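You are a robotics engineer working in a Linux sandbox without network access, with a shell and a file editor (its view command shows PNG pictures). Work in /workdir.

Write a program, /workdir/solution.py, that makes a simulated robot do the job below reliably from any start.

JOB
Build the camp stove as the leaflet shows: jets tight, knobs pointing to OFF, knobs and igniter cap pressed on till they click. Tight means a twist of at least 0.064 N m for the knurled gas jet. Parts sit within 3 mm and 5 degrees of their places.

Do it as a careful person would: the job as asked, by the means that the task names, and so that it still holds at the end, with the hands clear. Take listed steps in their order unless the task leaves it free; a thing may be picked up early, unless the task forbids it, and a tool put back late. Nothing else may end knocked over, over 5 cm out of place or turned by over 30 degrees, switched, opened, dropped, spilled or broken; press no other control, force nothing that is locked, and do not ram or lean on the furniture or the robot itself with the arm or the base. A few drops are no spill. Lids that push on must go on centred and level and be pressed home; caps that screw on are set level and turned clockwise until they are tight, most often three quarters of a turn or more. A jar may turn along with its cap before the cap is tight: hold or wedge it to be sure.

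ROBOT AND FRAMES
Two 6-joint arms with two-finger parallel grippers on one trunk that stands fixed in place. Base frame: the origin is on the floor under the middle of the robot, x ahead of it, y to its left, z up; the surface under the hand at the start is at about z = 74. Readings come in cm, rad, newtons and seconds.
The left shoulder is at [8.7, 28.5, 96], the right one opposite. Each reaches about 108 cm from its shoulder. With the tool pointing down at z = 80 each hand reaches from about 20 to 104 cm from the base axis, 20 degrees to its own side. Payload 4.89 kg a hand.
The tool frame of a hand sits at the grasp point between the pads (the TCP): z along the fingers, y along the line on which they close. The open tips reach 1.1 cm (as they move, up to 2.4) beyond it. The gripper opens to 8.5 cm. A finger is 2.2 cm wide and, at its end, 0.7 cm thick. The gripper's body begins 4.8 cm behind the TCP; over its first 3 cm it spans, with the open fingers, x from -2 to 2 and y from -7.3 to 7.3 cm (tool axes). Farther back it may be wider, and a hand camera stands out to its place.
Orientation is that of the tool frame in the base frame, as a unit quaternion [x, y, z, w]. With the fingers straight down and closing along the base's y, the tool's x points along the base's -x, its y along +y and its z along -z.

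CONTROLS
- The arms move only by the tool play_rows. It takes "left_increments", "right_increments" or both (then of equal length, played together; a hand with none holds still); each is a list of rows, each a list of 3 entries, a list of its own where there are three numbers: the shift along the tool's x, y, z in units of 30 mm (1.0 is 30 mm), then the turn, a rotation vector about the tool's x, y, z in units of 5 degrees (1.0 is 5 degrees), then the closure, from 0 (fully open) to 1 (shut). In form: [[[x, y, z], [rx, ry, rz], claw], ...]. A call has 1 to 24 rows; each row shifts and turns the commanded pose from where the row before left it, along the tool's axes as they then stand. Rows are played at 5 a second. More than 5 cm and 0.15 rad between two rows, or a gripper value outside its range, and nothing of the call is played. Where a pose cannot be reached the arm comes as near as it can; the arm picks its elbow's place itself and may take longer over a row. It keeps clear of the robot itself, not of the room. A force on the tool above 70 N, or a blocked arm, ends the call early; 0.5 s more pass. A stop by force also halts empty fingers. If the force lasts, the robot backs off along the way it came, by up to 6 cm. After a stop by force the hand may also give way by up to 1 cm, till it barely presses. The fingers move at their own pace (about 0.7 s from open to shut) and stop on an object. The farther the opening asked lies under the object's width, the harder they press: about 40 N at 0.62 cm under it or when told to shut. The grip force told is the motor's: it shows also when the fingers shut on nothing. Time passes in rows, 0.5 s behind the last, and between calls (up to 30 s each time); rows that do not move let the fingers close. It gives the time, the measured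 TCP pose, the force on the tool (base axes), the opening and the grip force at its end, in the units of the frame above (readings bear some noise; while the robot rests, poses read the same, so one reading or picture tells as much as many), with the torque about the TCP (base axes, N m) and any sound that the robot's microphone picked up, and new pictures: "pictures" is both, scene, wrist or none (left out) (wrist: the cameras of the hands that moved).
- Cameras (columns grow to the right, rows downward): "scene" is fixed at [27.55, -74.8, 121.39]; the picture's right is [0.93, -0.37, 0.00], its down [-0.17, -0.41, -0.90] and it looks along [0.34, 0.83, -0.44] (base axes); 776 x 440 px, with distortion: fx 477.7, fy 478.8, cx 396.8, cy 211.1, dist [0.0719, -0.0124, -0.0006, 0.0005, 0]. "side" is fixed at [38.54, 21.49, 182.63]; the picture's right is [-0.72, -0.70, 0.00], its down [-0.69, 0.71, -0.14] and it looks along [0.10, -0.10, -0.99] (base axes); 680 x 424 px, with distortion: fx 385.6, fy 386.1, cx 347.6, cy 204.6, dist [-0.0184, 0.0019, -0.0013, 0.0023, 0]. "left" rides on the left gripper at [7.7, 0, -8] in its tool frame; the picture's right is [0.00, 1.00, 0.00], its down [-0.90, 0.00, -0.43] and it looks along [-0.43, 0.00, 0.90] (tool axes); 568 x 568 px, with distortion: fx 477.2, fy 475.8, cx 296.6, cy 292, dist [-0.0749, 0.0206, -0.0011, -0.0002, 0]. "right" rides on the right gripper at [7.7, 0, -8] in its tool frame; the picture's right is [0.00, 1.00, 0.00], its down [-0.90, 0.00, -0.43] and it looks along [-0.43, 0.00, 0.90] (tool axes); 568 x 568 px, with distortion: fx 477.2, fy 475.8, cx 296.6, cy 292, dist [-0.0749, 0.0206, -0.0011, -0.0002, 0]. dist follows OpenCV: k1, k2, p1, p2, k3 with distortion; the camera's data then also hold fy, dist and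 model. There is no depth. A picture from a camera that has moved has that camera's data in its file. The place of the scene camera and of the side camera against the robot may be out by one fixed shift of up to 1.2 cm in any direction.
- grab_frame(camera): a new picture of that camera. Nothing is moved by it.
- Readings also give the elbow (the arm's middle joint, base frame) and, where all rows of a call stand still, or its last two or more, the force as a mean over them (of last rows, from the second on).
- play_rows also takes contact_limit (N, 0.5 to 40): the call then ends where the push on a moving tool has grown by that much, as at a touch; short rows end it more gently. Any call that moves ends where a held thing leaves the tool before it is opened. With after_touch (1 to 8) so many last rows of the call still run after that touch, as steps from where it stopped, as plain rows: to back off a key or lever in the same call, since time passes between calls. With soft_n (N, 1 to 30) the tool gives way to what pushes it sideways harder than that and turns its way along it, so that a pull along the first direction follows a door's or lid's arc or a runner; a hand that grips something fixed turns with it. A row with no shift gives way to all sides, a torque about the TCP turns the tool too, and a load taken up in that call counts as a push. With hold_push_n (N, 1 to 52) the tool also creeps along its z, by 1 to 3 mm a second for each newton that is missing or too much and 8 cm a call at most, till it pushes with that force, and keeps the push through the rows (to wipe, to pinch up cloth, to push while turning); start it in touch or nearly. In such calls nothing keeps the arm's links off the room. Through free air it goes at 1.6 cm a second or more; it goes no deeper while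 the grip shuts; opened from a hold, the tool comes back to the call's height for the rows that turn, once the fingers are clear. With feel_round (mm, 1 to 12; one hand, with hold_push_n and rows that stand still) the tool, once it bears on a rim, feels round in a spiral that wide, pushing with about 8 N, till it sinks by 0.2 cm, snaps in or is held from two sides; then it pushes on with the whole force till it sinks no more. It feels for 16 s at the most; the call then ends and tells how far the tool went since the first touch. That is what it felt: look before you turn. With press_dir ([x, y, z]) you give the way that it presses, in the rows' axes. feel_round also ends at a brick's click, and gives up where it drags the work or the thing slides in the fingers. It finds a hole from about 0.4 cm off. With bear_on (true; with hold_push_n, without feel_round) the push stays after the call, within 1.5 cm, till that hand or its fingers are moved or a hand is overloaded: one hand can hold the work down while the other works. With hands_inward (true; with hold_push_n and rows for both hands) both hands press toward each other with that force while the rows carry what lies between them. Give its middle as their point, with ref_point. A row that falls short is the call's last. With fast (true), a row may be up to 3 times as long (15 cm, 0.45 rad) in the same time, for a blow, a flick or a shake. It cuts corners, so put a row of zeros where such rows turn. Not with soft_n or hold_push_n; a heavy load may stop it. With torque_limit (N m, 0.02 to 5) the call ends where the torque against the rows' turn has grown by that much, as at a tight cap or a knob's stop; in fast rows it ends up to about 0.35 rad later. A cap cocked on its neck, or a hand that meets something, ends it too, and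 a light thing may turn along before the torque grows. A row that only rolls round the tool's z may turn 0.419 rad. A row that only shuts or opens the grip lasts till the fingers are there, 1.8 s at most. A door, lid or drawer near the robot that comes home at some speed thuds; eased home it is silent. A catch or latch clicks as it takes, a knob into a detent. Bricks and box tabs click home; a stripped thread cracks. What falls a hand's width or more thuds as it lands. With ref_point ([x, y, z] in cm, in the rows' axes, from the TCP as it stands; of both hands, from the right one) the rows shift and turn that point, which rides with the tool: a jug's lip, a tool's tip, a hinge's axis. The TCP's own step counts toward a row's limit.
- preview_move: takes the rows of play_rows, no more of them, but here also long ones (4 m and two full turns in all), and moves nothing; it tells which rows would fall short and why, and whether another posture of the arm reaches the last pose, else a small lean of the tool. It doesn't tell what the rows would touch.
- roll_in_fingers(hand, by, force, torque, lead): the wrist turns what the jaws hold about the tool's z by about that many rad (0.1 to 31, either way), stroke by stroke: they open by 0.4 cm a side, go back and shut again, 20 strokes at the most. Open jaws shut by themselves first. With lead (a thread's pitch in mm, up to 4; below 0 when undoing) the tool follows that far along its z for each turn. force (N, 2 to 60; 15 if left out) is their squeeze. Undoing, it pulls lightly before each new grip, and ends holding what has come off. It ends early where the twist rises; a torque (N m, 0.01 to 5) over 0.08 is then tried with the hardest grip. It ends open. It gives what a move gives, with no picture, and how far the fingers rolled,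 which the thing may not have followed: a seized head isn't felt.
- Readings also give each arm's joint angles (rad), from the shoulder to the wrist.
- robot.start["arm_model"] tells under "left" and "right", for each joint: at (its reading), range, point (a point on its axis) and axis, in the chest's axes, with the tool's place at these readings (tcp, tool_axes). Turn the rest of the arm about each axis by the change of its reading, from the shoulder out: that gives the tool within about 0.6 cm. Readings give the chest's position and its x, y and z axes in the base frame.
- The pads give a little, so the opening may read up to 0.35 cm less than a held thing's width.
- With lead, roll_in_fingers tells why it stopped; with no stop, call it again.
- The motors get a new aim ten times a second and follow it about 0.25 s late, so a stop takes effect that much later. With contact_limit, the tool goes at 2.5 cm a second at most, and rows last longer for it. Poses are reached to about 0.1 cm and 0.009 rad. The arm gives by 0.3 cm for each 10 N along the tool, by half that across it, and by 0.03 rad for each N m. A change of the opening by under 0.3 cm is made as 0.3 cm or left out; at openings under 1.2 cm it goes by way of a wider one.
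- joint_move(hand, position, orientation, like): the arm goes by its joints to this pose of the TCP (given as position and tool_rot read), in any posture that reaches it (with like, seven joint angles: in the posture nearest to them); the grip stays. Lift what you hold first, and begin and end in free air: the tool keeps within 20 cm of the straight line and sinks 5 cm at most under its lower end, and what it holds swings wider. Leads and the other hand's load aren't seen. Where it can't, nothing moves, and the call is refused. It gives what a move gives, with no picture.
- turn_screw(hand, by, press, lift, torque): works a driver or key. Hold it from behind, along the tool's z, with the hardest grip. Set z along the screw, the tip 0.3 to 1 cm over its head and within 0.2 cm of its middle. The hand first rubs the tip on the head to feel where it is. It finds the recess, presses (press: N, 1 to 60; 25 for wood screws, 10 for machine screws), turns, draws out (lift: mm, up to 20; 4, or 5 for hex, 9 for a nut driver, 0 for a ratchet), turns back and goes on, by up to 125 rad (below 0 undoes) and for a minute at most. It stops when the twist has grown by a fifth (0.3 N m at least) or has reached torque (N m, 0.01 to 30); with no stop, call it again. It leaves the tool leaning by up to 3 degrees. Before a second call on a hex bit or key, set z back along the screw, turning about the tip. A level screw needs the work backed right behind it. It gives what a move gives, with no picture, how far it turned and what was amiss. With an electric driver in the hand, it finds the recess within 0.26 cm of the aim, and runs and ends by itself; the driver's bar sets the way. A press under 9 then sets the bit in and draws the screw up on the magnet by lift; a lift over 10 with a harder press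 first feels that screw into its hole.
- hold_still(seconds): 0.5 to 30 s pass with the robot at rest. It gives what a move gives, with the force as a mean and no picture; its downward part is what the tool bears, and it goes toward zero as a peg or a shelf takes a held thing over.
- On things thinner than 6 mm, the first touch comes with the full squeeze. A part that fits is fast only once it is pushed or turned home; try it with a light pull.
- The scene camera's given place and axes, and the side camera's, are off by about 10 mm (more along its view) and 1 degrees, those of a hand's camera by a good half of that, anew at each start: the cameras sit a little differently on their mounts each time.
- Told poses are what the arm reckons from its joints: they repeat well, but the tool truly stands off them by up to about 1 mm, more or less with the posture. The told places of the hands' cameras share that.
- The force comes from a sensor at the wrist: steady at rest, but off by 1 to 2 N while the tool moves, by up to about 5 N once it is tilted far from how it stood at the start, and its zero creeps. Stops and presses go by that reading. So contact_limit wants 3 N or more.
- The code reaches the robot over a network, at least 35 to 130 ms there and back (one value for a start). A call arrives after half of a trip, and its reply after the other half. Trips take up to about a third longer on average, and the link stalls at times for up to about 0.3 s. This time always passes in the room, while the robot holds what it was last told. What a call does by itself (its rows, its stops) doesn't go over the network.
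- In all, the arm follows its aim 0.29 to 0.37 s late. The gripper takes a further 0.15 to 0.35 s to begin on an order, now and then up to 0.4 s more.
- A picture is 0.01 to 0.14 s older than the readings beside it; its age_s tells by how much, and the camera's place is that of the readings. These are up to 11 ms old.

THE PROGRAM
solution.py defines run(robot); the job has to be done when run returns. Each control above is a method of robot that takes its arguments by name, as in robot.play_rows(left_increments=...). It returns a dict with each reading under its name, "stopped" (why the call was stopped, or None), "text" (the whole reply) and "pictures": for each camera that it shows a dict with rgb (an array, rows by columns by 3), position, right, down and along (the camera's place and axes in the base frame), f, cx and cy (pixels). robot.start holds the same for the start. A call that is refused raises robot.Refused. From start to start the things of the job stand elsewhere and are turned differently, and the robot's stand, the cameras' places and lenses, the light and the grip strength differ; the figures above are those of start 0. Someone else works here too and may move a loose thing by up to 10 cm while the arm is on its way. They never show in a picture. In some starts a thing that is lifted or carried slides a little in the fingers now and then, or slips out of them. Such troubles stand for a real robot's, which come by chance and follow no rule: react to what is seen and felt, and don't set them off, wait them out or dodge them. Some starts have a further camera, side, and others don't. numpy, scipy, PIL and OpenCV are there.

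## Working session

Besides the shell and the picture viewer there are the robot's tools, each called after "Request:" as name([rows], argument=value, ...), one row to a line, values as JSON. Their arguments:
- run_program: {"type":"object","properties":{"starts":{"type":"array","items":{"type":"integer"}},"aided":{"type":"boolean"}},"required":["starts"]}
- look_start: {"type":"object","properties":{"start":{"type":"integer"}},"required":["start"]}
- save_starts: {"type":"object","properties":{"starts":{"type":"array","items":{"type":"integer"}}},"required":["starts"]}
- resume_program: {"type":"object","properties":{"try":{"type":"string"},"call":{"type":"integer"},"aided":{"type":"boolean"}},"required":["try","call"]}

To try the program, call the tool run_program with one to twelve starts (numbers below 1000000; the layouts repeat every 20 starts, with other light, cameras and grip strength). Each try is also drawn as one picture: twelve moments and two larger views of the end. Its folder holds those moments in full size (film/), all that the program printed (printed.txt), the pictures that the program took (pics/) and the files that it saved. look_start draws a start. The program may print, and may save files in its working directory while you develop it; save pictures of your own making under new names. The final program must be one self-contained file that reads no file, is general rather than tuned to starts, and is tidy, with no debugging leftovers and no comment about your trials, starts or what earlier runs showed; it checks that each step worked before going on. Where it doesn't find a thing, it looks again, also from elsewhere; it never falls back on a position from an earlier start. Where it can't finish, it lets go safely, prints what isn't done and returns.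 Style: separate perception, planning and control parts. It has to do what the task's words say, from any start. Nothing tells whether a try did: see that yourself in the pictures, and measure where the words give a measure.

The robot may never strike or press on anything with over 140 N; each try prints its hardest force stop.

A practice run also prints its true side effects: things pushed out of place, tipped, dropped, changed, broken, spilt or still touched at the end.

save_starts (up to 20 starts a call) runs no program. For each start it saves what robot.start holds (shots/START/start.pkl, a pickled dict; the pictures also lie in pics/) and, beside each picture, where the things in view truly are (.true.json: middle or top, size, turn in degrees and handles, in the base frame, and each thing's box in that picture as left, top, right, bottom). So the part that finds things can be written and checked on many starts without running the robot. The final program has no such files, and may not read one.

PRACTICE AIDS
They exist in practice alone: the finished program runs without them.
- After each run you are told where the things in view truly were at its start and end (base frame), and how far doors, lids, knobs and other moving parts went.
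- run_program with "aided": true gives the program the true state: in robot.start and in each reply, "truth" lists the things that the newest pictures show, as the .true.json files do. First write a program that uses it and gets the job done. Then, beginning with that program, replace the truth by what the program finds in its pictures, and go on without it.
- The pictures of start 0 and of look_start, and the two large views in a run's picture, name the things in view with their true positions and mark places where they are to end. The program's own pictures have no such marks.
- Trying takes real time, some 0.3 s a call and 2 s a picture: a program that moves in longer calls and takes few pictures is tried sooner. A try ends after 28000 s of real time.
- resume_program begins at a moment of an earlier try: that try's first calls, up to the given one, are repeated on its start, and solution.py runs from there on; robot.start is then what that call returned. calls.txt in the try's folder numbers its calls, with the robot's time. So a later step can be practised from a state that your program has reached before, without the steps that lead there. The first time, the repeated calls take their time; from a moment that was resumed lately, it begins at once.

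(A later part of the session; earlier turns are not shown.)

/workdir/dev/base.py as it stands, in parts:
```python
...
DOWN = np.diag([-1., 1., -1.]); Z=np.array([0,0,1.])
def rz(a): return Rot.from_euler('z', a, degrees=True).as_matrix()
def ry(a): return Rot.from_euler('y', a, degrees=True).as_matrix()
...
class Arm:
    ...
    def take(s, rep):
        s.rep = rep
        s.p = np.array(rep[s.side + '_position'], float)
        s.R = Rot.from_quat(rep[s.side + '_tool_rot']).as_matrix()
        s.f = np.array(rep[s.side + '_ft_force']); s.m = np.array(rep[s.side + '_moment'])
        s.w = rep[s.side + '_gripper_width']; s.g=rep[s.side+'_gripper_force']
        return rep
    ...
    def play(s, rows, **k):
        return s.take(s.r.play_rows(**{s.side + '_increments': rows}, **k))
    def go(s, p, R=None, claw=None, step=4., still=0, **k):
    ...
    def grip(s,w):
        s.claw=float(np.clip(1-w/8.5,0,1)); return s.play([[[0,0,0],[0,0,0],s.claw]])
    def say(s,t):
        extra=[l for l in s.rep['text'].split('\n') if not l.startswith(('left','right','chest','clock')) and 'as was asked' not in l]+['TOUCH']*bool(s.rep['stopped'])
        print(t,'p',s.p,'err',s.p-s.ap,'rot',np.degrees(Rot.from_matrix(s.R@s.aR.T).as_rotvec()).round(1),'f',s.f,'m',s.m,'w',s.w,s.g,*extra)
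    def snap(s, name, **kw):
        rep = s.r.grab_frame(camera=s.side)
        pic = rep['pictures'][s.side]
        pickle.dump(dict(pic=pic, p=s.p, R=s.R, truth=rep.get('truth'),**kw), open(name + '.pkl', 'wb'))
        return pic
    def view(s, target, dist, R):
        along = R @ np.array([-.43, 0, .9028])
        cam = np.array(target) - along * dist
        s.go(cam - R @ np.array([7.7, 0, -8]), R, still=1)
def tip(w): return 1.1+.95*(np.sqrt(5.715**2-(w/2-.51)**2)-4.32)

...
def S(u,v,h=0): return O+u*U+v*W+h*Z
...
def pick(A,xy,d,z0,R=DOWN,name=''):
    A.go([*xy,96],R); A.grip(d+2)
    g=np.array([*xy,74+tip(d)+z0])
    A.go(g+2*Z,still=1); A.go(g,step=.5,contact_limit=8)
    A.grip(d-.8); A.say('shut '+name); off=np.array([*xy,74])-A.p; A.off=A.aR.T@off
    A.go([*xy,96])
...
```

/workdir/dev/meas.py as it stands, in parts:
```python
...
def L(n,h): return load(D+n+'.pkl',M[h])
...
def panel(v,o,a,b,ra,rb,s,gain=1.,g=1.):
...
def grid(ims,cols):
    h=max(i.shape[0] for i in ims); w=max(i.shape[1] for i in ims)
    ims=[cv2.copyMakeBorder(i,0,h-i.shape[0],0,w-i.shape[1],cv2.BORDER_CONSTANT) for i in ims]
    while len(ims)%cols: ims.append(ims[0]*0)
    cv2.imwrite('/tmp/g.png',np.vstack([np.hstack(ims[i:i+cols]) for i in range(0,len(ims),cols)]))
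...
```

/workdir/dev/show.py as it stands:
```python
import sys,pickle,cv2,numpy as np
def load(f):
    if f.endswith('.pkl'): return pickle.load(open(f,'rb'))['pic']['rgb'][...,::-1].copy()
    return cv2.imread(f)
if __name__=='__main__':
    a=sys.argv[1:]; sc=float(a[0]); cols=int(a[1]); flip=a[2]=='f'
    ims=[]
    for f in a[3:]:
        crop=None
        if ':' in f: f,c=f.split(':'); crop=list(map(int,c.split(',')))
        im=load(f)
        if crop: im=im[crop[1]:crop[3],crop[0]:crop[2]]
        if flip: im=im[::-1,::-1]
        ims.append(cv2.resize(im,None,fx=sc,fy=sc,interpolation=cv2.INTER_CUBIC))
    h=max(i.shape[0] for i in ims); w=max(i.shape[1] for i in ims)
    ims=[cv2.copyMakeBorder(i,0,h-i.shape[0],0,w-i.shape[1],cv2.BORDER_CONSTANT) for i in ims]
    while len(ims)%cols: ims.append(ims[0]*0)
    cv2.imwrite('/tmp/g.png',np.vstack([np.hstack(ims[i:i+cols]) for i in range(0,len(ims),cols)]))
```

Request:
run_program(starts=[0], aided=true)

```text
start 0: the program ran to its end; ended at 186 s after 45 calls; force stops 0; side effects: none; picture: runs/005_start0/film.png
truly, at the start (base frame, cm): stove case middle [56.3, 3.1, 77.1], turned -89.0 degrees; wind shield middle [71.6, -22.7, 79.2], turned -10.0 degrees; wind shield middle [71.0, -26.3, 79.2], turned -10.0 degrees; wind shield middle [70.3, -29.8, 79.2], turned -10.0 degrees; wind shield middle [69.7, -33.4, 79.2], turned -10.0 degrees; long pot bar middle [68.3, 41.1, 77.7], turned -5.0 degrees; short pot bar middle [68.0, 37.5, 77.7], turned -5.0 degrees; burner cup middle [58.2, 52.2, 75.2], turned 85.0 degrees; flame ring middle [51.2, 41.4, 74.7], turned -26.0 degrees; burner cover middle [41.6, 41.8, 74.7], turned 158.0 degrees; long pot bar middle [67.7,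 33.9, 77.7], turned -5.0 degrees; short pot bar middle [67.4, 30.3, 77.7], turned -5.0 degrees; burner cup middle [75.0, -8.8, 75.2], turned 162.0 degrees; flame ring middle [48.0, -25.5, 74.7], turned 8.0 degrees; burner cover middle [53.1, -35.6, 74.7], turned 3.0 degrees; knurled gas jet middle [73.9, 20.9, 74.7], turned -122.0 degrees
truly, at the end (base frame, cm): stove case middle [56.3, 3.1, 77.1], turned -89.0 degrees; wind shield middle [71.6, -22.7, 79.2], turned -10.0 degrees; wind shield middle [71.0, -26.3, 79.2], turned -10.0 degrees; wind shield middle [70.3, -29.8, 79.2], turned -10.0 degrees; wind shield middle [69.7, -33.4, 79.2], turned -10.0 degrees; long pot bar middle [68.3, 41.1, 77.7], turned -5.0 degrees; short pot bar middle [68.0, 37.5, 77.7], turned -5.0 degrees; burner cup middle [58.2, 52.2, 75.2], turned 85.0 degrees; flame ring middle [51.2, 41.4, 74.7], turned -26.0 degrees; burner cover middle [41.6, 41.8, 74.7], turned 158.0 degrees; long pot bar middle [67.7, 33.9, 77.7], turned -5.0 degrees; short pot bar middle [67.4, 30.3, 77.7], turned -5.0 degrees; burner cup middle [75.0, -8.8, 75.2], turned 162.0 degrees; flame ring middle [48.0, -25.5, 74.7], turned 8.0 degrees; burner cover middle [53.1, -35.6, 74.7], turned 3.0 degrees; knurled gas jet middle [57.3, 12.0, 79.9], turned 81.0 degrees
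rs rolled: 6.283 strokes: 4
   height [-0.003  0.033  0.275]
roll p [57.59 -3.95 81.75] err [-0.073  0.023  0.06 ] rot [0.5 0.1 0.3] f [ 0.2 -0.1 -1.1] m [0.03 0.   0.02] w 2.16 0.1 fingers rolled: 6.283 strokes: 4
   height [-0.073  0.023  0.245]
roll p [57.62 -3.96 81.71] err [-0.043  0.013  0.02 ] rot [0.7 0.1 0.5] f [-0.1 -0.2  0.3] m [ 0.05 -0.02  0.  ] w 2.16 0.1 fingers rolled: 6.283 strokes: 4
   height [-0.043  0.013  0.205]
roll p [57.73 -3.96 81.67] err [ 0.067  0.013 -0.02 ] rot [0.9 0.2 2.4] f [-0.8 -0.1 -0.2] m [ 0.01 -0.11  0.  ] w 2.16 0.1 fingers rolled: 5.445 strokes: 5 stopped: the twist at the wrist rose to the torque asked for TOUCH
   height [0.067 0.013 0.165]
shut  p [73.88 20.92 76.62] err [-0.02   0.02  -0.102] rot [0. 0. 0.] f [-0.4 -0.6  0.4] m [ 0.05 -0.05  0.03] w 1.36 27.7
over p [57.23 11.99 82.62] err [-0.072 -0.032 -0.035] rot [0. 0. 0.] f [-0.4 -0.4 -0.6] m [ 0.07 -0.06  0.02] w 1.36 27.9
touch p [57.27 12.05 81.84] err [-0.032  0.028 -0.   ] rot [0. 0. 0.] f [-0.6 -0.1 -0.1] m [ 0.07 -0.06  0.  ] w 1.36 27.5 TOUCH
   height [-0.032  0.028  0.385]
push p [57.27 12.05 81.84] err [-0.032  0.028  0.25 ] rot [0. 0. 0.] f [-1.6  0.4  4.6] m [ 0.07 -0.01  0.  ] w 1.36 28.1
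   height [-0.032  0.028  0.385]
turn p [57.27 12.05 81.83] err [-0.032  0.028  0.25 ] rot [0.  0.  0.2] f [-1.1  0.5  5. ] m [0.05 0.07 0.04] w 1.36 27.7
   height [-0.032  0.028  0.375]
turn p [57.27 12.05 81.83] err [-0.032  0.028  0.26 ] rot [0.  0.  0.1] f [-1.6  0.5  5.2] m [0.04 0.   0.03] w 1.36 27.3
   height [-0.032  0.028  0.375]
turn p [57.27 12.05 81.82] err [-0.032  0.028  0.26 ] rot [0.  0.  0.1] f [-1.4  0.3  4.7] m [0.08 0.02 0.03] w 1.36 27.5
   height [-0.032  0.028  0.365]
turn p [57.27 12.05 81.82] err [-0.032  0.028  0.27 ] rot [ 0.  0. -0.] f [-1.4  0.   4.5] m [0.11 0.03 0.03] w 1.36 27.4
   height [-0.032  0.028  0.365]
turn p [57.27 12.05 81.81] err [-0.032  0.028  0.27 ] rot [0. 0. 0.] f [-1.3  0.6  4.8] m [0.04 0.05 0.03] w 1.36 27.5
   height [-0.032  0.028  0.355]
turn p [57.27 12.05 81.81] err [-0.032  0.028  0.28 ] rot [0.  0.  0.1] f [-1.3  0.5  4.8] m [0.04 0.04 0.04] w 1.36 27.4
   height [-0.032  0.028  0.355]
turn p [57.27 12.05 81.8 ] err [-0.032  0.028  0.28 ] rot [ 0.   0.  -0.1] f [-1.6  0.5  4.8] m [ 0.03 -0.02  0.03] w 1.36 27.6
   height [-0.032  0.028  0.345]
turn p [57.27 12.05 81.8 ] err [-0.032  0.028  0.29 ] rot [ 0.   0.  -0.1] f [-1.2  0.3  4.6] m [0.07 0.06 0.03] w 1.36 27.0
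   height [-0.032  0.028  0.345]
```

```bash
cd /workdir/runs/005_start0; head -24 printed.txt | cut -c1-260; cat calls.txt | tr '\n' ';' | sed 's/play_rows/p/g'; python3 ../../dev/show.py 1 3 f jet_onright.pkl:100,200,468,568 jet_roll0.pkl:100,200,468,568 after.pkl:0,100,568,468
```

```text
shut  p [39.97 -9.24 76.67] err [-0.05   0.02  -0.052] rot [0. 0. 0.] f [ 0.1 -0.2  0.2] m [0.02 0.01 0.01] w 1.41 29.4
over p [57.56 -3.93 82.67] err [-0.103  0.043 -0.035] rot [0. 0. 0.] f [-0.3 -0.1 -0.1] m [ 0.   -0.06 -0.01] w 1.41 29.5
touch p [57.63 -3.92 81.94] err [-0.033  0.053 -0.   ] rot [0. 0. 0.] f [-0.2 -0.2  0.5] m [ 0.02 -0.06  0.  ] w 1.41 28.2 TOUCH
   height [-0.033  0.053  0.435]
push p [57.64 -3.92 81.93] err [-0.023  0.053  0.24 ] rot [ 0.  -0.1  0. ] f [-1.3 -0.6  4.6] m [-0.02 -0.08  0.  ] w 1.41 27.7
   height [-0.023  0.053  0.425]
roll p [57.66 -3.94 81.78] err [-0.003  0.033  0.09 ] rot [0.3 0.  0.5] f [ 0.3  0.8 -1. ] m [-0.12  0.03 -0.01] w 2.16 0.0 fingers rolled: 6.283 strokes: 4
   height [-0.003  0.033  0.275]
roll p [57.59 -3.95 81.75] err [-0.073  0.023  0.06 ] rot [0.5 0.1 0.3] f [ 0.2 -0.1 -1.1] m [0.03 0.   0.02] w 2.16 0.1 fingers rolled: 6.283 strokes: 4
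   height [-0.073  0.023  0.245]
roll p [57.62 -3.96 81.71] err [-0.043  0.013  0.02 ] rot [0.7 0.1 0.5] f [-0.1 -0.2  0.3] m [ 0.05 -0.02  0.  ] w 2.16 0.1 fingers rolled: 6.283 strokes: 4
   height [-0.043  0.013  0.205]
roll p [57.73 -3.96 81.67] err [ 0.067  0.013 -0.02 ] rot [0.9 0.2 2.4] f [-0.8 -0.1 -0.2] m [ 0.01 -0.11  0.  ] w 2.16 0.1 fingers rolled: 5.445 strokes: 5 stopped: the twist at the wrist rose to the torque asked for TOUCH
   height [0.067 0.013 0.165]
shut  p [73.88 20.92 76.62] err [-0.02   0.02  -0.102] rot [0. 0. 0.] f [-0.4 -0.6  0.4] m [ 0.05 -0.05  0.03] w 1.36 27.7
over p [57.23 11.99 82.62] err [-0.072 -0.032 -0.035] rot [0. 0. 0.] f [-0.4 -0.4 -0.6] m [ 0.07 -0.06  0.02] w 1.36 27.9
touch p [57.27 12.05 81.84] err [-0.032  0.028 -0.   ] rot [0. 0. 0.] f [-0.6 -0.1 -0.1] m [ 0.07 -0.06  0.  ] w 1.36 27.5 TOUCH
   height [-0.032  0.028  0.385]
push p [57.27 12.05 81.84] err [-0.032  0.028  0.25 ] rot [0. 0. 0.] f [-1.6  0.4  4.6] m [ 0.07 -0.01  0.  ] w 1.36 28.1
   height [-0.032  0.028  0.385]
turn p [57.27 12.05 81.83] err [-0.032  0.028  0.25 ] rot [0.  0.  0.2] f [-1.1  0.5  5. ] m [0.05 0.07 0.04] w 1.36 27.7
   height [-0.032  0.028  0.375]
turn p [57.27 12.05 81.83] err [-0.032  0.028  0.26 ] rot [0.  0.  0.1] f [-1.6  0.5  5.2] m [0.04 0.   0.03] w 1.36 27.3
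   height [-0.032  0.028  0.375]
1 2.1 s p;2 3.5 s p;3 5.3 s p;4 6.8 s p;5 8.2 s p;6 9.9 s p;7 11.5 s p;8 13.4 s p;9 16.1 s p;10 16.2 s grab_frame;11 17.4 s p;12 45.9 s roll_in_fingers;13 45.9 s grab_frame;14 74.7 s roll_in_fingers;15 74.7 s grab_frame;16 103.2 s roll_in_fingers;17 103.2 s grab_frame;18 139.1 s roll_in_fingers;19 139.1 s grab_frame;20 140.4 s p;21 143.2 s p;22 146.1 s p;23 148.6 s p;24 150.4 s p;25 151.9 s p;26 153.3 s p;27 155.0 s p;28 156.6 s p;29 158.4 s p;30 160.8 s p;31 160.9 s grab_frame;32 162.1 s p;33 163.8 s p;34 165.4 s p;35 167.1 s p;36 168.7 s p;37 170.3 s p;38 172.0 s p;39 173.6 s p;40 175.3 s p;41 176.9 s p;42 178.2 s p;43 183.2 s p;44 186.1 s p;45 186.1 s grab_frame;
```

View /tmp/g.png

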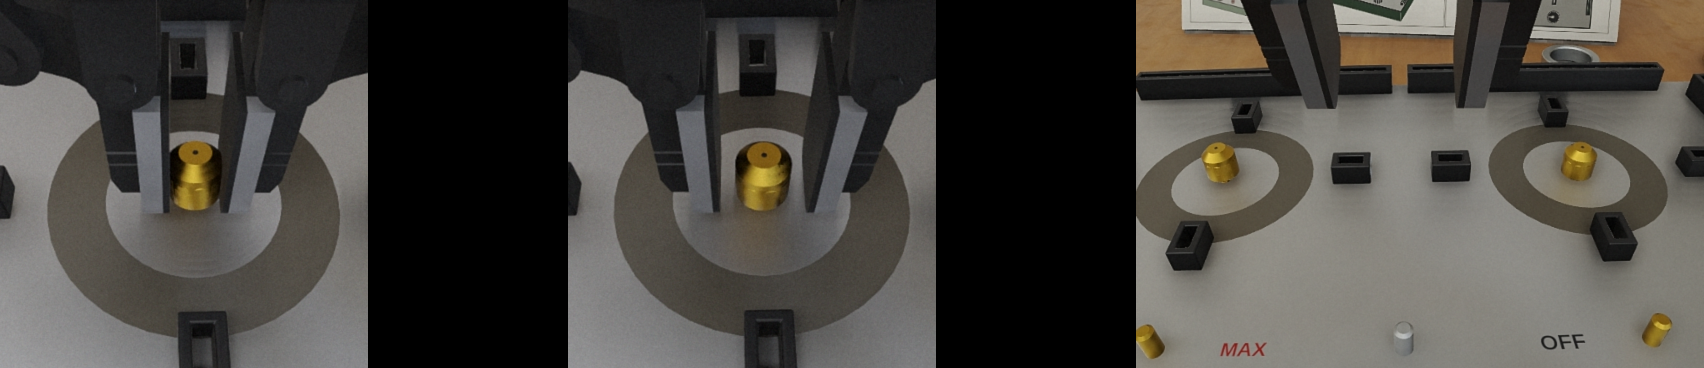

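```bash
cd /workdir
cat dev/base.py > solution.py; cat >> solution.py <<'E'
def run(robot):
    t0=time.time()
    A=Arm(robot,'right'); A.go(A.ap,rz(-2)@DOWN,still=2); A.say('free')
    A.grip(.6); A.take(robot.hold_still(seconds=1)); A.say('grip')
    def turn(d,n):
        for k in range(n):
            A.go(A.ap,rz(-d)@A.aR,still=1); print(d,round(Rot.from_matrix(A.R@DOWN).as_euler('xyz',degrees=True)[2],1),A.m[2],A.p[2],[l for l in A.rep['text'].split('\n') if not l.startswith(('left','right','chest','clock'))])
    turn(-4,10); turn(4,16); turn(10,10)
    print(time.time()-t0)
E
```

```text
(no output)
```

Request:
resume_program(try="005_start0", call=19)

```text
start 0: the program ran to its end; ended at 183 s after 39 calls; force stops 0; side effects: st jet1 is still touched; picture: runs/006_start0/film.png
truly, at the start (base frame, cm): stove case middle [56.3, 3.1, 77.1], turned -89.0 degrees; wind shield middle [71.6, -22.7, 79.2], turned -10.0 degrees; wind shield middle [71.0, -26.3, 79.2], turned -10.0 degrees; wind shield middle [70.3, -29.8, 79.2], turned -10.0 degrees; wind shield middle [69.7, -33.4, 79.2], turned -10.0 degrees; long pot bar middle [68.3, 41.1, 77.7], turned -5.0 degrees; short pot bar middle [68.0, 37.5, 77.7], turned -5.0 degrees; burner cup middle [58.2, 52.2, 75.2], turned 85.0 degrees; flame ring middle [51.2, 41.4, 74.7], turned -26.0 degrees; burner cover middle [41.6, 41.8, 74.7], turned 158.0 degrees; long pot bar middle [67.7, 33.9, 77.7], turned -5.0 degrees; short pot bar middle [67.4, 30.3, 77.7], turned -5.0 degrees; burner cup middle [75.0, -8.8, 75.2], turned 162.0 degrees; flame ring middle [48.0, -25.5, 74.7], turned 8.0 degrees; burner cover middle [53.1, -35.6, 74.7], turned 3.0 degrees; knurled gas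 jet middle [73.9, 20.9, 74.7], turned -122.0 degrees
truly, at the end (base frame, cm): stove case middle [56.3, 3.1, 77.1], turned -89.0 degrees; wind shield middle [71.6, -22.7, 79.2], turned -10.0 degrees; wind shield middle [71.0, -26.3, 79.2], turned -10.0 degrees; wind shield middle [70.3, -29.8, 79.2], turned -10.0 degrees; wind shield middle [69.7, -33.4, 79.2], turned -10.0 degrees; long pot bar middle [68.3, 41.1, 77.7], turned -5.0 degrees; short pot bar middle [68.0, 37.5, 77.7], turned -5.0 degrees; burner cup middle [58.2, 52.2, 75.2], turned 85.0 degrees; flame ring middle [51.2, 41.4, 74.7], turned -26.0 degrees; burner cover middle [41.6, 41.8, 74.7], turned 158.0 degrees; long pot bar middle [67.7, 33.9, 77.7], turned -5.0 degrees; short pot bar middle [67.4, 30.3, 77.7], turned -5.0 degrees; burner cup middle [75.0, -8.8, 75.2], turned 162.0 degrees; flame ring middle [48.0, -25.5, 74.7], turned 8.0 degrees; burner cover middle [53.1, -35.6, 74.7], turned 3.0 degrees; knurled gas jet middle [73.9, 20.9, 74.7], turned -122.0 degrees
free p [57.71 -3.91 81.68] err [-0.01  0.01  0.  ] rot [ 0.3 -0.  -0.1] f [-0.2  0.  -0.4] m [-0.01 -0.01 -0.01] w 2.16 0.0
grip p [57.71 -3.9  81.68] err [-0.01  0.02  0.  ] rot [ 0.3 -0.   0.1] f [ 0.1  0.3 -0.3] m [0.02 0.   0.02] w 1.41 30.3
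-4 1.6 -0.05 81.68 []
-4 5.8 -0.06 81.68 []
-4 9.6 -0.04 81.68 []
-4 13.8 -0.04 81.68 []
-4 17.5 -0.04 81.68 []
-4 21.6 -0.04 81.68 []
-4 25.5 -0.02 81.68 []
-4 29.7 -0.01 81.69 []
-4 33.5 0.0 81.69 []
-4 37.8 -0.02 81.69 []
4 33.9 0.01 81.69 []
4 30.0 0.0 81.69 []
4 25.9 -0.01 81.68 []
4 21.9 0.01 81.68 []
4 17.9 0.0 81.68 []
4 13.7 0.03 81.68 []
4 10.0 0.02 81.68 []
4 6.1 0.03 81.68 []
4 1.8 0.06 81.68 []
4 -2.1 0.03 81.68 []
4 -6.0 0.09 81.68 []
4 -10.2 0.1 81.68 []
4 -14.0 0.12 81.68 []
4 -17.9 0.16 81.68 []
4 -21.8 0.16 81.68 []
4 -26.1 0.11 81.68 []
10 -36.0 0.04 81.68 []
10 -46.2 0.01 81.68 []
10 -55.8 0.09 81.67 []
10 -66.0 0.09 81.68 []
10 -76.1 0.06 81.68 []
10 -86.0 0.05 81.68 []
10 -95.8 0.09 81.67 []
10 -105.8 0.13 81.67 []
10 -116.1 0.08 81.67 []
10 -126.1 0.04 81.67 []
66.54554033279419
```

```bash
cd /workdir
cat > /tmp/a.py <<'E'
import sys; sys.path.insert(0,'/workdir/dev')
from meas import *
def d(a): return np.array([np.cos(np.radians(a)),np.sin(np.radians(a)),0])
grid([panel(L('sh1','r'),np.array([70.65,-28.05,z]),d(80),d(-10),(-8.5,8.5),(-8.5,8.5),36,1.5,1) for z in (75.6,84)]+[panel(L('bar1','l'),np.array([67.85,35.7,80.9]),d(85),d(-5),(-8.5,8.5),(-8.5,8.5),36,1.,1)],3)
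E
python3 /tmp/a.py
```

```text
(no output)
```

View /tmp/g.png

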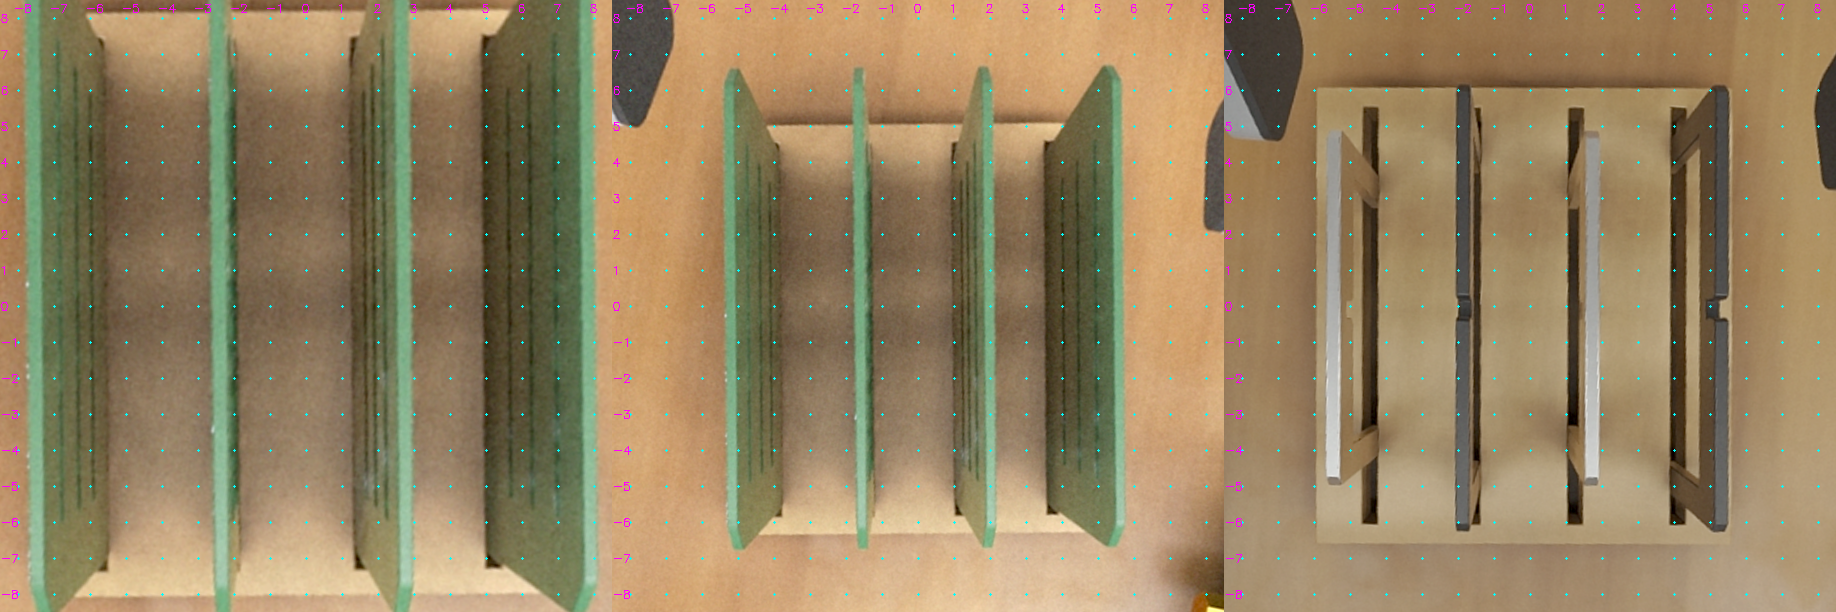

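```bash
cd /workdir; cat dev/base.py > solution.py; cat >> solution.py <<'E'
def d(a): return rz(a)[:,0]
def plate(A,xy,yaw,h,t,depth,along=0):
    R=rz(yaw)@DOWN; foot=np.array([*xy,74.5]); g=foot+(h-depth+tip(t))*Z+along*d(yaw)
    A.go([g[0],g[1],100],R); A.grip(2.2); A.go(g+(depth+.8)*Z,still=1); A.go(g,step=.5,contact_limit=6); A.say('at plate')
    A.grip(0); A.say('shut'); A.off=A.aR.T@(foot-A.p); A.off[1]=0
    A.go(g+2.5*Z,step=1); A.say('drawn'); A.go([g[0],g[1],102],still=1)
def put2(A,seat,R,gap,name,open_to,push=.3):
    t=seat-R@A.off
    A.go([t[0],t[1],max(A.ap[2],t[2]+8)],R); A.go(t+(gap+1.5)*Z,still=1); A.go(t+(gap+.4)*Z-(A.p-A.ap)*[1,1,0],still=2); A.say('over '+name); A.snap(name+'_over',w=A.w)
    A.go(A.ap-(gap+.7)*Z,step=.15,contact_limit=5); A.say('touch'); print('   height',(A.p+A.R@A.off-seat))
    for k in range(int(push/.3+.5)):
        A.go(A.ap-.3*Z,still=2); A.say('push'); print('   height',(A.p+A.R@A.off-seat))
    A.go([*A.ap[:2],A.p[2]]); A.grip(open_to); A.go([*A.ap[:2],102]); 
def run(robot):
    t0=time.time()
    L, R = Arm(robot, 'left'), Arm(robot, 'right')
    L.go([50,40,105],DOWN)
    pick(R,(75,-8.8),4.4,1.0,name='cup'); put2(R,S(8,1.2,0),DOWN,1.4,'cup',6)
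    pick(R,(48,-25.5),5.2,.65,name='ring'); put2(R,S(8,1.2,1.8),DOWN,.6,'ring',6.6)
    pick(R,(53.1,-35.6),4.6,.65,name='cover'); put2(R,S(8,1.2,2.7),DOWN,.6,'cover',6)
    R.go([50,-40,105],DOWN)
    plate(L,(67.7,33.9),-5.2,6.4,.4,1.6); L.snap('long_own'); put2(L,S(8,1.2),rz(-88.6)@DOWN,1.,'long',2.2)
    plate(L,(67.35,30.3),-5.2,6.4,.4,1.6,along=-1.9); L.snap('short_own'); put2(L,S(8,1.2),rz(1.4)@DOWN,1.,'short',2.2)
    pick(L,(39.29,10.95),3.2,.5,R=rz(-20)@DOWN,name='knob'); L.snap('knob_own'); put2(L,S(8,-7.4),rz(1.4)@DOWN,1.05,'knob',4.6,push=1.5)
    L.go([50,40,105],DOWN)
    pick(R,(40.92,-13.16),1.8,.4,name='cap'); put2(R,S(0,-7.4),DOWN,1.05,'cap',3.2,push=1.5)
    plate(R,(np.array([71.6,-22.7,0])-.28*d(80.5))[:2],-9.5,9.5,.3,2.4); R.snap('shield_own'); put2(R,S(7.8,9.1),rz(91.4)@DOWN,1.4,'shield',2.2)
    plate(R,(np.array([71.0,-26.3,0])-.28*d(80.5))[:2],-9.5,9.5,.3,2.4); put2(R,S(17.1,.8),rz(1.4)@DOWN,1.4,'shield2',2.2,push=.9)
    R.grip(8.5); R.view(S(6,0,2),30,ry(-15)@DOWN); R.snap('end0'); R.view(S(6,0,2),30,ry(20)@DOWN); R.snap('end1')
    print(time.time()-t0)
E
```

```text
(no output)
```

Request:
resume_program(try="005_start0", call=45)

```text
start 0: the program ran to its end; ended at 432 s after 161 calls; force stops 0; side effects: none; picture: runs/007_start0/film.png
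truly, at the start (base frame, cm): stove case middle [56.3, 3.1, 77.1], turned -89.0 degrees; wind shield middle [71.6, -22.7, 79.2], turned -10.0 degrees; wind shield middle [71.0, -26.3, 79.2], turned -10.0 degrees; wind shield middle [70.3, -29.8, 79.2], turned -10.0 degrees; wind shield middle [69.7, -33.4, 79.2], turned -10.0 degrees; long pot bar middle [68.3, 41.1, 77.7], turned -5.0 degrees; short pot bar middle [68.0, 37.5, 77.7], turned -5.0 degrees; burner cup middle [58.2, 52.2, 75.2], turned 85.0 degrees; flame ring middle [51.2, 41.4, 74.7], turned -26.0 degrees; burner cover middle [41.6, 41.8, 74.7], turned 158.0 degrees; long pot bar middle [67.7, 33.9, 77.7], turned -5.0 degrees; short pot bar middle [67.4, 30.3, 77.7], turned -5.0 degrees; burner cup middle [75.0, -8.8, 75.2], turned 162.0 degrees; flame ring middle [48.0, -25.5, 74.7], turned 8.0 degrees; burner cover middle [53.1, -35.6, 74.7], turned 3.0 degrees; knurled gas jet middle [73.9, 20.9, 74.7], turned -122.0 degrees
truly, at the end (base frame, cm): stove case middle [56.3, 3.1, 77.1], turned -89.0 degrees; wind shield middle [65.1, -3.6, 83.5], turned 91.0 degrees; wind shield middle [57.5, -13.0, 83.5], turned 1.0 degrees; wind shield middle [70.3, -29.8, 79.2], turned -10.0 degrees; wind shield middle [69.7, -33.3, 79.2], turned -10.0 degrees; long pot bar middle [68.3, 41.1, 77.7], turned -5.0 degrees; short pot bar middle [68.0, 37.5, 77.7], turned -5.0 degrees; burner cup middle [58.2, 52.2, 75.2], turned 85.0 degrees; flame ring middle [51.2, 41.4, 74.7], turned -26.0 degrees; burner cover middle [41.6, 41.8, 74.7], turned 158.0 degrees; long pot bar middle [67.7, 33.7, 77.7], turned -5.0 degrees; short pot bar middle [57.7, -4.3, 82.0], turned 1.0 degrees; burner cup middle [74.3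, -9.0, 75.2], turned 167.0 degrees; flame ring middle [57.7, -3.9, 79.5], turned 10.0 degrees; burner cover middle [57.7, -3.9, 81.0], turned 5.0 degrees; knurled gas jet middle [57.3, 12.0, 79.9], turned 81.0 degrees
sh p [49.08  4.01 81.22] err [0.12  0.132 0.645] rot [0. 0. 0.] f [-3.3 -2.  13.4] m [-0.14 -0.05 -0.08] w 0.96 0.7
   height [-0.     0.116 -0.555]
push p [49.08  4.02 81.22] err [0.12  0.142 0.945] rot [0. 0. 0.] f [-3.  -2.2 18.4] m [-0.22  0.25 -0.09] w 0.96 1.4
   height [-0.     0.126 -0.555]
push p [49.08  4.02 81.22] err [0.12  0.142 1.245] rot [-0.1  0.   0. ] f [-4.7 -4.  26.5] m [-0.18  0.42 -0.04] w 0.96 1.1
   height [-0.     0.12  -0.555]
at plate p [ 71.64 -22.95  84.02] err [0.086 0.026 0.006] rot [ 0.2 -0.1 -0.3] f [ 0.2 -0.1  0.3] m [ 0.04  0.02 -0.02] w 2.24 0.2
shut p [ 71.63 -22.96  84.03] err [0.076 0.016 0.016] rot [ 0.1 -0.1 -0.4] f [ 0.  -0.7  0.6] m [-0.06  0.1  -0.08] w 0.29 34.9
drawn p [ 71.62 -22.92  86.58] err [0.066 0.056 0.066] rot [ 0.2 -0.1 -0.3] f [ 1.  -0.1 -1.2] m [-0.01  0.14 -0.05] w 0.29 35.3
over shield p [65.58 -3.53 90.22] err [0.072 0.056 0.055] rot [ 0.  -0.2 -0.3] f [0.7 0.4 0.2] m [-0.08  0.12 -0.02] w 0.29 35.2
touch p [65.58 -3.5  88.33] err [ 0.072  0.086 -0.   ] rot [ 0.1 -0.2 -0.3] f [ 0.1 -0.3  1.1] m [ 0.04  0.03 -0.02] w 0.29 35.1 TOUCH
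   height [ 0.016  0.042 -0.035]
push p [65.6  -3.48 88.32] err [0.092 0.106 0.29 ] rot [ 0.2 -0.2 -0.1] f [-0.4 -0.2  6.1] m [0.51 0.04 0.01] w 0.29 34.9
   height [ 0.022  0.075 -0.045]
at plate p [ 71.   -26.55  83.92] err [ 0.046  0.026 -0.094] rot [ 0.3 -0.1  0.1] f [0.2 0.1 0.7] m [0.   0.05 0.  ] w 2.21 0.1
shut p [ 71.   -26.55  84.01] err [ 0.046  0.026 -0.004] rot [ 0.3 -0.1 -0. ] f [ 0.  -0.7  0.1] m [ 0.08  0.05 -0.04] w 0.29 35.3
drawn p [ 70.98 -26.52  86.5 ] err [ 0.026  0.056 -0.014] rot [ 0.3 -0.1  0.1] f [ 1.2 -0.7 -0.7] m [ 0.09  0.17 -0.04] w 0.29 34.6
over shield2 p [ 57.58 -13.03  90.11] err [ 0.096  0.099 -0.035] rot [ 0.2  0.  -0.4] f [-0.2 -0.1 -0.6] m [-0.01  0.   -0.04] w 0.29 35.1
touch p [ 57.6  -13.07  88.33] err [ 0.116  0.059 -0.   ] rot [ 0.2 -0.1 -0.3] f [-0.2  0.   0.7] m [-0.03 -0.1  -0.02] w 0.29 34.9 TOUCH
   height [ 0.042  0.068 -0.015]
push p [ 57.64 -13.06  88.32] err [0.156 0.069 0.29 ] rot [ 0.2 -0.3 -0.3] f [-0.6 -0.8  8.3] m [-0.05  0.3   0.  ] w 0.29 35.1
   height [ 0.12   0.078 -0.025]
push p [ 57.65 -13.05  88.31] err [0.166 0.079 0.58 ] rot [ 0.1 -0.3 -0.3] f [-3.1 -1.5 14.2] m [-0.06  0.15  0.  ] w 0.29 34.5
   height [ 0.13   0.069 -0.035]
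push p [ 57.65 -13.03  88.31] err [0.166 0.099 0.88 ] rot [ 0.1 -0.2 -0.3] f [-5.1 -2.1 21.2] m [-0.1   0.15  0.  ] w 0.29 35.5
   height [ 0.111  0.089 -0.035]
324.24974250793457
```

```bash
cd /workdir/runs/007*; cut -c1-200 printed.txt | grep -v '^shut\|^at plate'
```

```text
STOP stopped in row 5 (right hand): the held thing left the tool; the commanded pose is now the measured one
over cup p [57.75 -4.05 84.04] err [-0.066 -0.043  0.095] rot [0. 0. 0.] f [ 0.3 -0.8 -0.3] m [0.1  0.03 0.  ] w 3.6 0.1
touch p [57.81 -4.02 81.9 ] err [-0.006 -0.013  0.055] rot [0. 0. 0.] f [-0.2  0.  -0.5] m [-0.03 -0.02  0.  ] w 3.6 0.0
   height [ 0.037  0.003 -0.245]
push p [57.8  -4.02 81.58] err [-0.016 -0.013  0.035] rot [0. 0. 0.] f [0.  0.2 0.3] m [-0.04  0.    0.  ] w 3.6 0.0
   height [ 0.027  0.003 -0.565]
over ring p [57.71 -3.98 84.27] err [ 0.004  0.007 -0.035] rot [0.1 0.  0. ] f [ 0.2  0.3 -0.4] m [-0.05  0.03 -0.02] w 5.15 39.2
touch p [57.74 -3.96 83.05] err [0.034 0.027 0.045] rot [0.1 0.  0. ] f [-0.2 -0.1 -0.8] m [ 0.   -0.01 -0.02] w 5.15 39.0
   height [ 0.027  0.029 -0.255]
push p [57.68 -3.92 82.71] err [-0.026  0.067  0.005] rot [0.1 0.  0. ] f [-0.4 -0.1 -0.9] m [ 0.01 -0.05 -0.02] w 5.15 39.2
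   height [-0.033  0.069 -0.595]
over cover p [57.8  -3.92 85.41] err [-0.016  0.027  0.005] rot [0.1 0.  0. ] f [ 0.8 -0.5 -0.4] m [ 0.07  0.1  -0.01] w 4.61 38.1
touch p [57.83 -3.93 84.11] err [0.014 0.017 0.005] rot [0.1 0.  0. ] f [ 0.3 -0.1 -0.8] m [ 0.03  0.03 -0.01] w 4.61 38.5
   height [ 0.027  0.019 -0.295]
push p [57.83 -3.9  83.87] err [0.014 0.047 0.065] rot [0.1 0.  0. ] f [-0.1 -0.6 -0.7] m [ 0.09 -0.02 -0.01] w 4.61 38.4
   height [ 0.027  0.049 -0.535]
drawn p [67.67 33.89 84.26] err [-0.03  -0.01   0.043] rot [-0.  -0.1 -0.4] f [-0.2 -0.1 -1.5] m [ 0.01 -0.03  0.  ] w 0.4 37.0
STOP stopped in row 4 (left hand): the held thing left the tool; the commanded pose is now the measured one
over long p [57.69 -3.99 87.55] err [-0.016  0.025  0.035] rot [0.1 0.1 0.1] f [-0.6 -0.3  0.1] m [ 0.05 -0.08  0.02] w 0.0 32.0
touch p [57.78 -4.02 85.89] err [ 0.074 -0.005  0.075] rot [0.1 0.1 0.1] f [-0.4 -0.4  0.2] m [ 0.05 -0.05  0.01] w 0.0 32.1
   height [ 0.056 -0.017 -0.225]
push p [57.76 -4.01 85.59] err [0.054 0.005 0.075] rot [0.1 0.1 0.1] f [-0.1 -0.1  0.1] m [ 0.01 -0.01  0.01] w 0.0 32.3
   height [ 0.036 -0.007 -0.525]
drawn p [65.49 30.49 84.18] err [ 0.032  0.018 -0.037] rot [-0.1 -0.2 -0.1] f [-0.3  0.1 -1.3] m [-0.02 -0.03 -0.01] w 0.4 35.9
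over short p [55.85 -4.03 87.48] err [-0.001  0.008  0.005] rot [-0.2  0.2 -0.1] f [-0.4 -0.1 -0.9] m [ 0.02 -0.05  0.01] w 0.4 36.0
touch p [55.83 -4.03 86.03] err [-0.021  0.008 -0.   ] rot [-0.1 -0.2 -0. ] f [ 0.1 -0.4 -0.6] m [ 0.05 -0.03  0.02] w 0.4 36.3 TOUCH
   height [ 0.019 -0.006 -0.037]
push p [55.83 -4.04 86.03] err [-0.021 -0.002  0.3  ] rot [-0.1 -0.2 -0. ] f [-1.6  0.7  6.9] m [0.06 0.31 0.  ] w 0.4 36.4
   height [ 0.019 -0.016 -0.037]
over knob p [49.1  -4.2  83.13] err [-0.02   0.053 -0.015] rot [0.1 0.1 0.2] f [ 0.2 -0.1  0. ] m [0.01 0.03 0.02] w 3.2 38.6
touch p [49.12 -4.2  81.8 ] err [-0.     0.053 -0.   ] rot [0.1 0.1 0.2] f [-0.1 -0.1  0.6] m [ 0.03 -0.02  0.02] w 3.2 39.4 TOUCH
   height [0.004 0.022 0.105]
push p [49.15 -4.21 81.8 ] err [0.03  0.043 0.3  ] rot [0.  0.  0.2] f [-0.7  1.   6.9] m [0.03 0.02 0.02] w 3.2 38.9
   height [0.04  0.006 0.105]
push p [49.17 -4.21 81.79] err [0.05  0.043 0.59 ] rot [0.1 0.  0.2] f [-2.4  2.6 14.2] m [0.08 0.08 0.02] w 3.2 39.2
   height [0.06  0.012 0.095]
push p [49.17 -4.21 81.76] err [0.05  0.043 0.86 ] rot [0.1 0.  0.2] f [-4.2  3.9 21. ] m [0.1  0.13 0.02] w 3.2 39.4
   height [0.06  0.012 0.065]
push p [49.18 -4.22 81.56] err [0.06  0.033 0.96 ] rot [0.1 0.  0.2] f [-4.7  4.6 23.7] m [0.18 0.17 0.03] w 3.2 39.7
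   height [ 0.07   0.002 -0.135]
push p [49.2  -4.22 81.47] err [0.08  0.033 1.17 ] rot [ 0.2 -0.1  0.2] f [-5.   8.2 28.3] m [0.15 0.12 0.02] w 3.2 38.8
   height [ 0.096  0.008 -0.225]
over cap p [49.08  3.96 83.4 ] err [0.12  0.082 0.175] rot [0. 0. 0.] f [-0.4  0.   0.1] m [ 0.01 -0.07 -0.03] w 0.91 0.1
touch p [49.07  3.98 81.59] err [0.11  0.102 0.115] rot [0. 0. 0.] f [ 0.5 -0.4  0. ] m [0.06 0.08 0.  ] w 0.91 0.1
   height [-0.01   0.086 -0.185]
push p [49.08  3.98 81.27] err [0.12  0.102 0.095] rot [0. 0. 0.] f [-0.2 -0.4  0.4] m [ 0.04  0.   -0.01] w 0.91 0.0
   height [-0.     0.086 -0.505]
push p [49.08  3.99 81.22] err [0.12  0.112 0.345] rot [0. 0. 0.] f [-0.4  0.   6. ] m [-0.07  0.11 -0.02] w 0.91 0.1
   height [-0.     0.096 -0.555]
push p [49.08  4.01 81.22] err [0.12  0.132 0.645] rot [0. 0. 0.] f [-3.3 -2.  13.4] m [-0.14 -0.05 -0.08] w 0.96 0.7
   height [-0.     0.116 -0.555]
push p [49.08  4.02 81.22] err [0.12  0.142 0.945] rot [0. 0. 0.] f [-3.  -2.2 18.4] m [-0.22  0.25 -0.09] w 0.96 1.4
   height [-0.     0.126 -0.555]
push p [49.08  4.02 81.22] err [0.12  0.142 1.245] rot [-0.1  0.   0. ] f [-4.7 -4.  26.5] m [-0.18  0.42 -0.04] w 0.96 1.1
   height [-0.     0.12  -0.555]
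drawn p [ 71.62 -22.92  86.58] err [0.066 0.056 0.066] rot [ 0.2 -0.1 -0.3] f [ 1.  -0.1 -1.2] m [-0.01  0.14 -0.05] w 0.29 35.3
over shield p [65.58 -3.53 90.22] err [0.072 0.056 0.055] rot [ 0.  -0.2 -0.3] f [0.7 0.4 0.2] m [-0.08  0.12 -0.02] w 0.29 35.2
touch p [65.58 -3.5  88.33] err [ 0.072  0.086 -0.   ] rot [ 0.1 -0.2 -0.3] f [ 0.1 -0.3  1.1] m [ 0.04  0.03 -0.02] w 0.29 35.1 TOUCH
   height [ 0.016  0.042 -0.035]
push p [65.6  -3.48 88.32] err [0.092 0.106 0.29 ] rot [ 0.2 -0.2 -0.1] f [-0.4 -0.2  6.1] m [0.51 0.04 0.01] w 0.29 34.9
   height [ 0.022  0.075 -0.045]
drawn p [ 70.98 -26.52  86.5 ] err [ 0.026  0.056 -0.014] rot [ 0.3 -0.1  0.1] f [ 1.2 -0.7 -0.7] m [ 0.09  0.17 -0.04] w 0.29 34.6
over shield2 p [ 57.58 -13.03  90.11] err [ 0.096  0.099 -0.035] rot [ 0.2  0.  -0.4] f [-0.2 -0.1 -0.6] m [-0.01  0.   -0.04] w 0.29 35.1
touch p [ 57.6  -13.07  88.33] err [ 0.116  0.059 -0.   ] rot [ 0.2 -0.1 -0.3] f [-0.2  0.   0.7] m [-0.03 -0.1  -0.02] w 0.29 34.9 TOUCH
   height [ 0.042  0.068 -0.015]
push p [ 57.64 -13.06  88.32] err [0.156 0.069 0.29 ] rot [ 0.2 -0.3 -0.3] f [-0.6 -0.8  8.3] m [-0.05  0.3   0.  ] w 0.29 35.1
   height [ 0.12   0.078 -0.025]
push p [ 57.65 -13.05  88.31] err [0.166 0.079 0.58 ] rot [ 0.1 -0.3 -0.3] f [-3.1 -1.5 14.2] m [-0.06  0.15  0.  ] w 0.29 34.5
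   height [ 0.13   0.069 -0.035]
push p [ 57.65 -13.03  88.31] err [0.166 0.099 0.88 ] rot [ 0.1 -0.2 -0.3] f [-5.1 -2.1 21.2] m [-0.1   0.15  0.  ] w 0.29 35.5
   height [ 0.111  0.089 -0.035]
324.24974250793457
```

```bash
cd /workdir/runs/007*; cut -c1-200 printed.txt | grep -n '^shut\|^at plate\|STOP'; head -12 calls.txt | tr '\n' ';'; python3 ../../dev/show.py 0.8 4 n cap_over.pkl long_own.pkl short_own.pkl shield_own.pkl knob_own.pkl short_over.pkl end0.pkl end1.pkl
```

```text
1:shut cup p [75.06 -8.83 77.31] err [ 0.06  -0.03   0.128] rot [ 0.1  0.  -0.2] f [0.6 0.1 0.8] m [-0.04  0.09 -0.01] w 4.29 38.5
2:STOP stopped in row 5 (right hand): the held thing left the tool; the commanded pose is now the measured one
8:shut ring p [ 48.   -25.49  76.67] err [ 0.     0.01  -0.029] rot [0.1 0.  0. ] f [0.5 0.3 0.6] m [-0.04  0.04 -0.02] w 5.15 38.8
14:shut cover p [ 53.19 -35.55  76.87] err [0.09  0.05  0.068] rot [0.1 0.  0. ] f [-0.3 -0.4  0.7] m [ 0.04 -0.03 -0.02] w 4.61 38.4
20:at plate p [67.7  33.91 81.77] err [0.    0.01  0.053] rot [-0.  -0.1 -0.4] f [-0.4 -0.1 -0.1] m [ 0.01 -0.05  0.02] w 2.16 0.0
21:shut p [67.7  33.91 81.78] err [0.    0.01  0.063] rot [-0.  -0.1 -0.3] f [-0.5 -0.2 -0.2] m [ 0.02 -0.09  0.05] w 0.4 36.4
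23:STOP stopped in row 4 (left hand): the held thing left the tool; the commanded pose is now the measured one
29:at plate p [65.49 30.52 81.73] err [0.032 0.048 0.013] rot [ 0.   0.3 -0.1] f [-0.5 -0.5 -0.1] m [ 0.07 -0.07  0.02] w 2.21 0.0
30:shut p [65.49 30.53 81.74] err [0.032 0.058 0.023] rot [-0.1 -0.2 -0.1] f [-0.1 -0.2 -0.2] m [ 0.02 -0.04  0.02] w 0.4 36.3
37:shut knob p [39.28 10.94 76.86] err [-0.01  -0.01   0.034] rot [ 0.1  0.1 -0.1] f [0.  0.  0.3] m [ 0.01 -0.01  0.02] w 3.2 39.2
51:shut cap p [ 41.08 -13.06  76.94] err [0.16  0.1   0.127] rot [0. 0. 0.] f [ 0.4 -0.3  0.9] m [ 0.04  0.06 -0.02] w 0.91 0.0
65:at plate p [ 71.64 -22.95  84.02] err [0.086 0.026 0.006] rot [ 0.2 -0.1 -0.3] f [ 0.2 -0.1  0.3] m [ 0.04  0.02 -0.02] w 2.24 0.2
66:shut p [ 71.63 -22.96  84.03] err [0.076 0.016 0.016] rot [ 0.1 -0.1 -0.4] f [ 0.  -0.7  0.6] m [-0.06  0.1  -0.08] w 0.29 34.9
73:at plate p [ 71.   -26.55  83.92] err [ 0.046  0.026 -0.094] rot [ 0.3 -0.1  0.1] f [0.2 0.1 0.7] m [0.   0.05 0.  ] w 2.21 0.1
74:shut p [ 71.   -26.55  84.01] err [ 0.046  0.026 -0.004] rot [ 0.3 -0.1 -0. ] f [ 0.  -0.7  0.1] m [ 0.08  0.05 -0.04] w 0.29 35.3
1 2.1 s play_rows;2 3.5 s play_rows;3 5.3 s play_rows;4 6.8 s play_rows;5 8.2 s play_rows;6 9.9 s play_rows;7 11.5 s play_rows;8 13.4 s play_rows;9 16.1 s play_rows;10 16.2 s grab_frame;11 17.4 s play_rows;12 45.9 s roll_in_fingers;
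```

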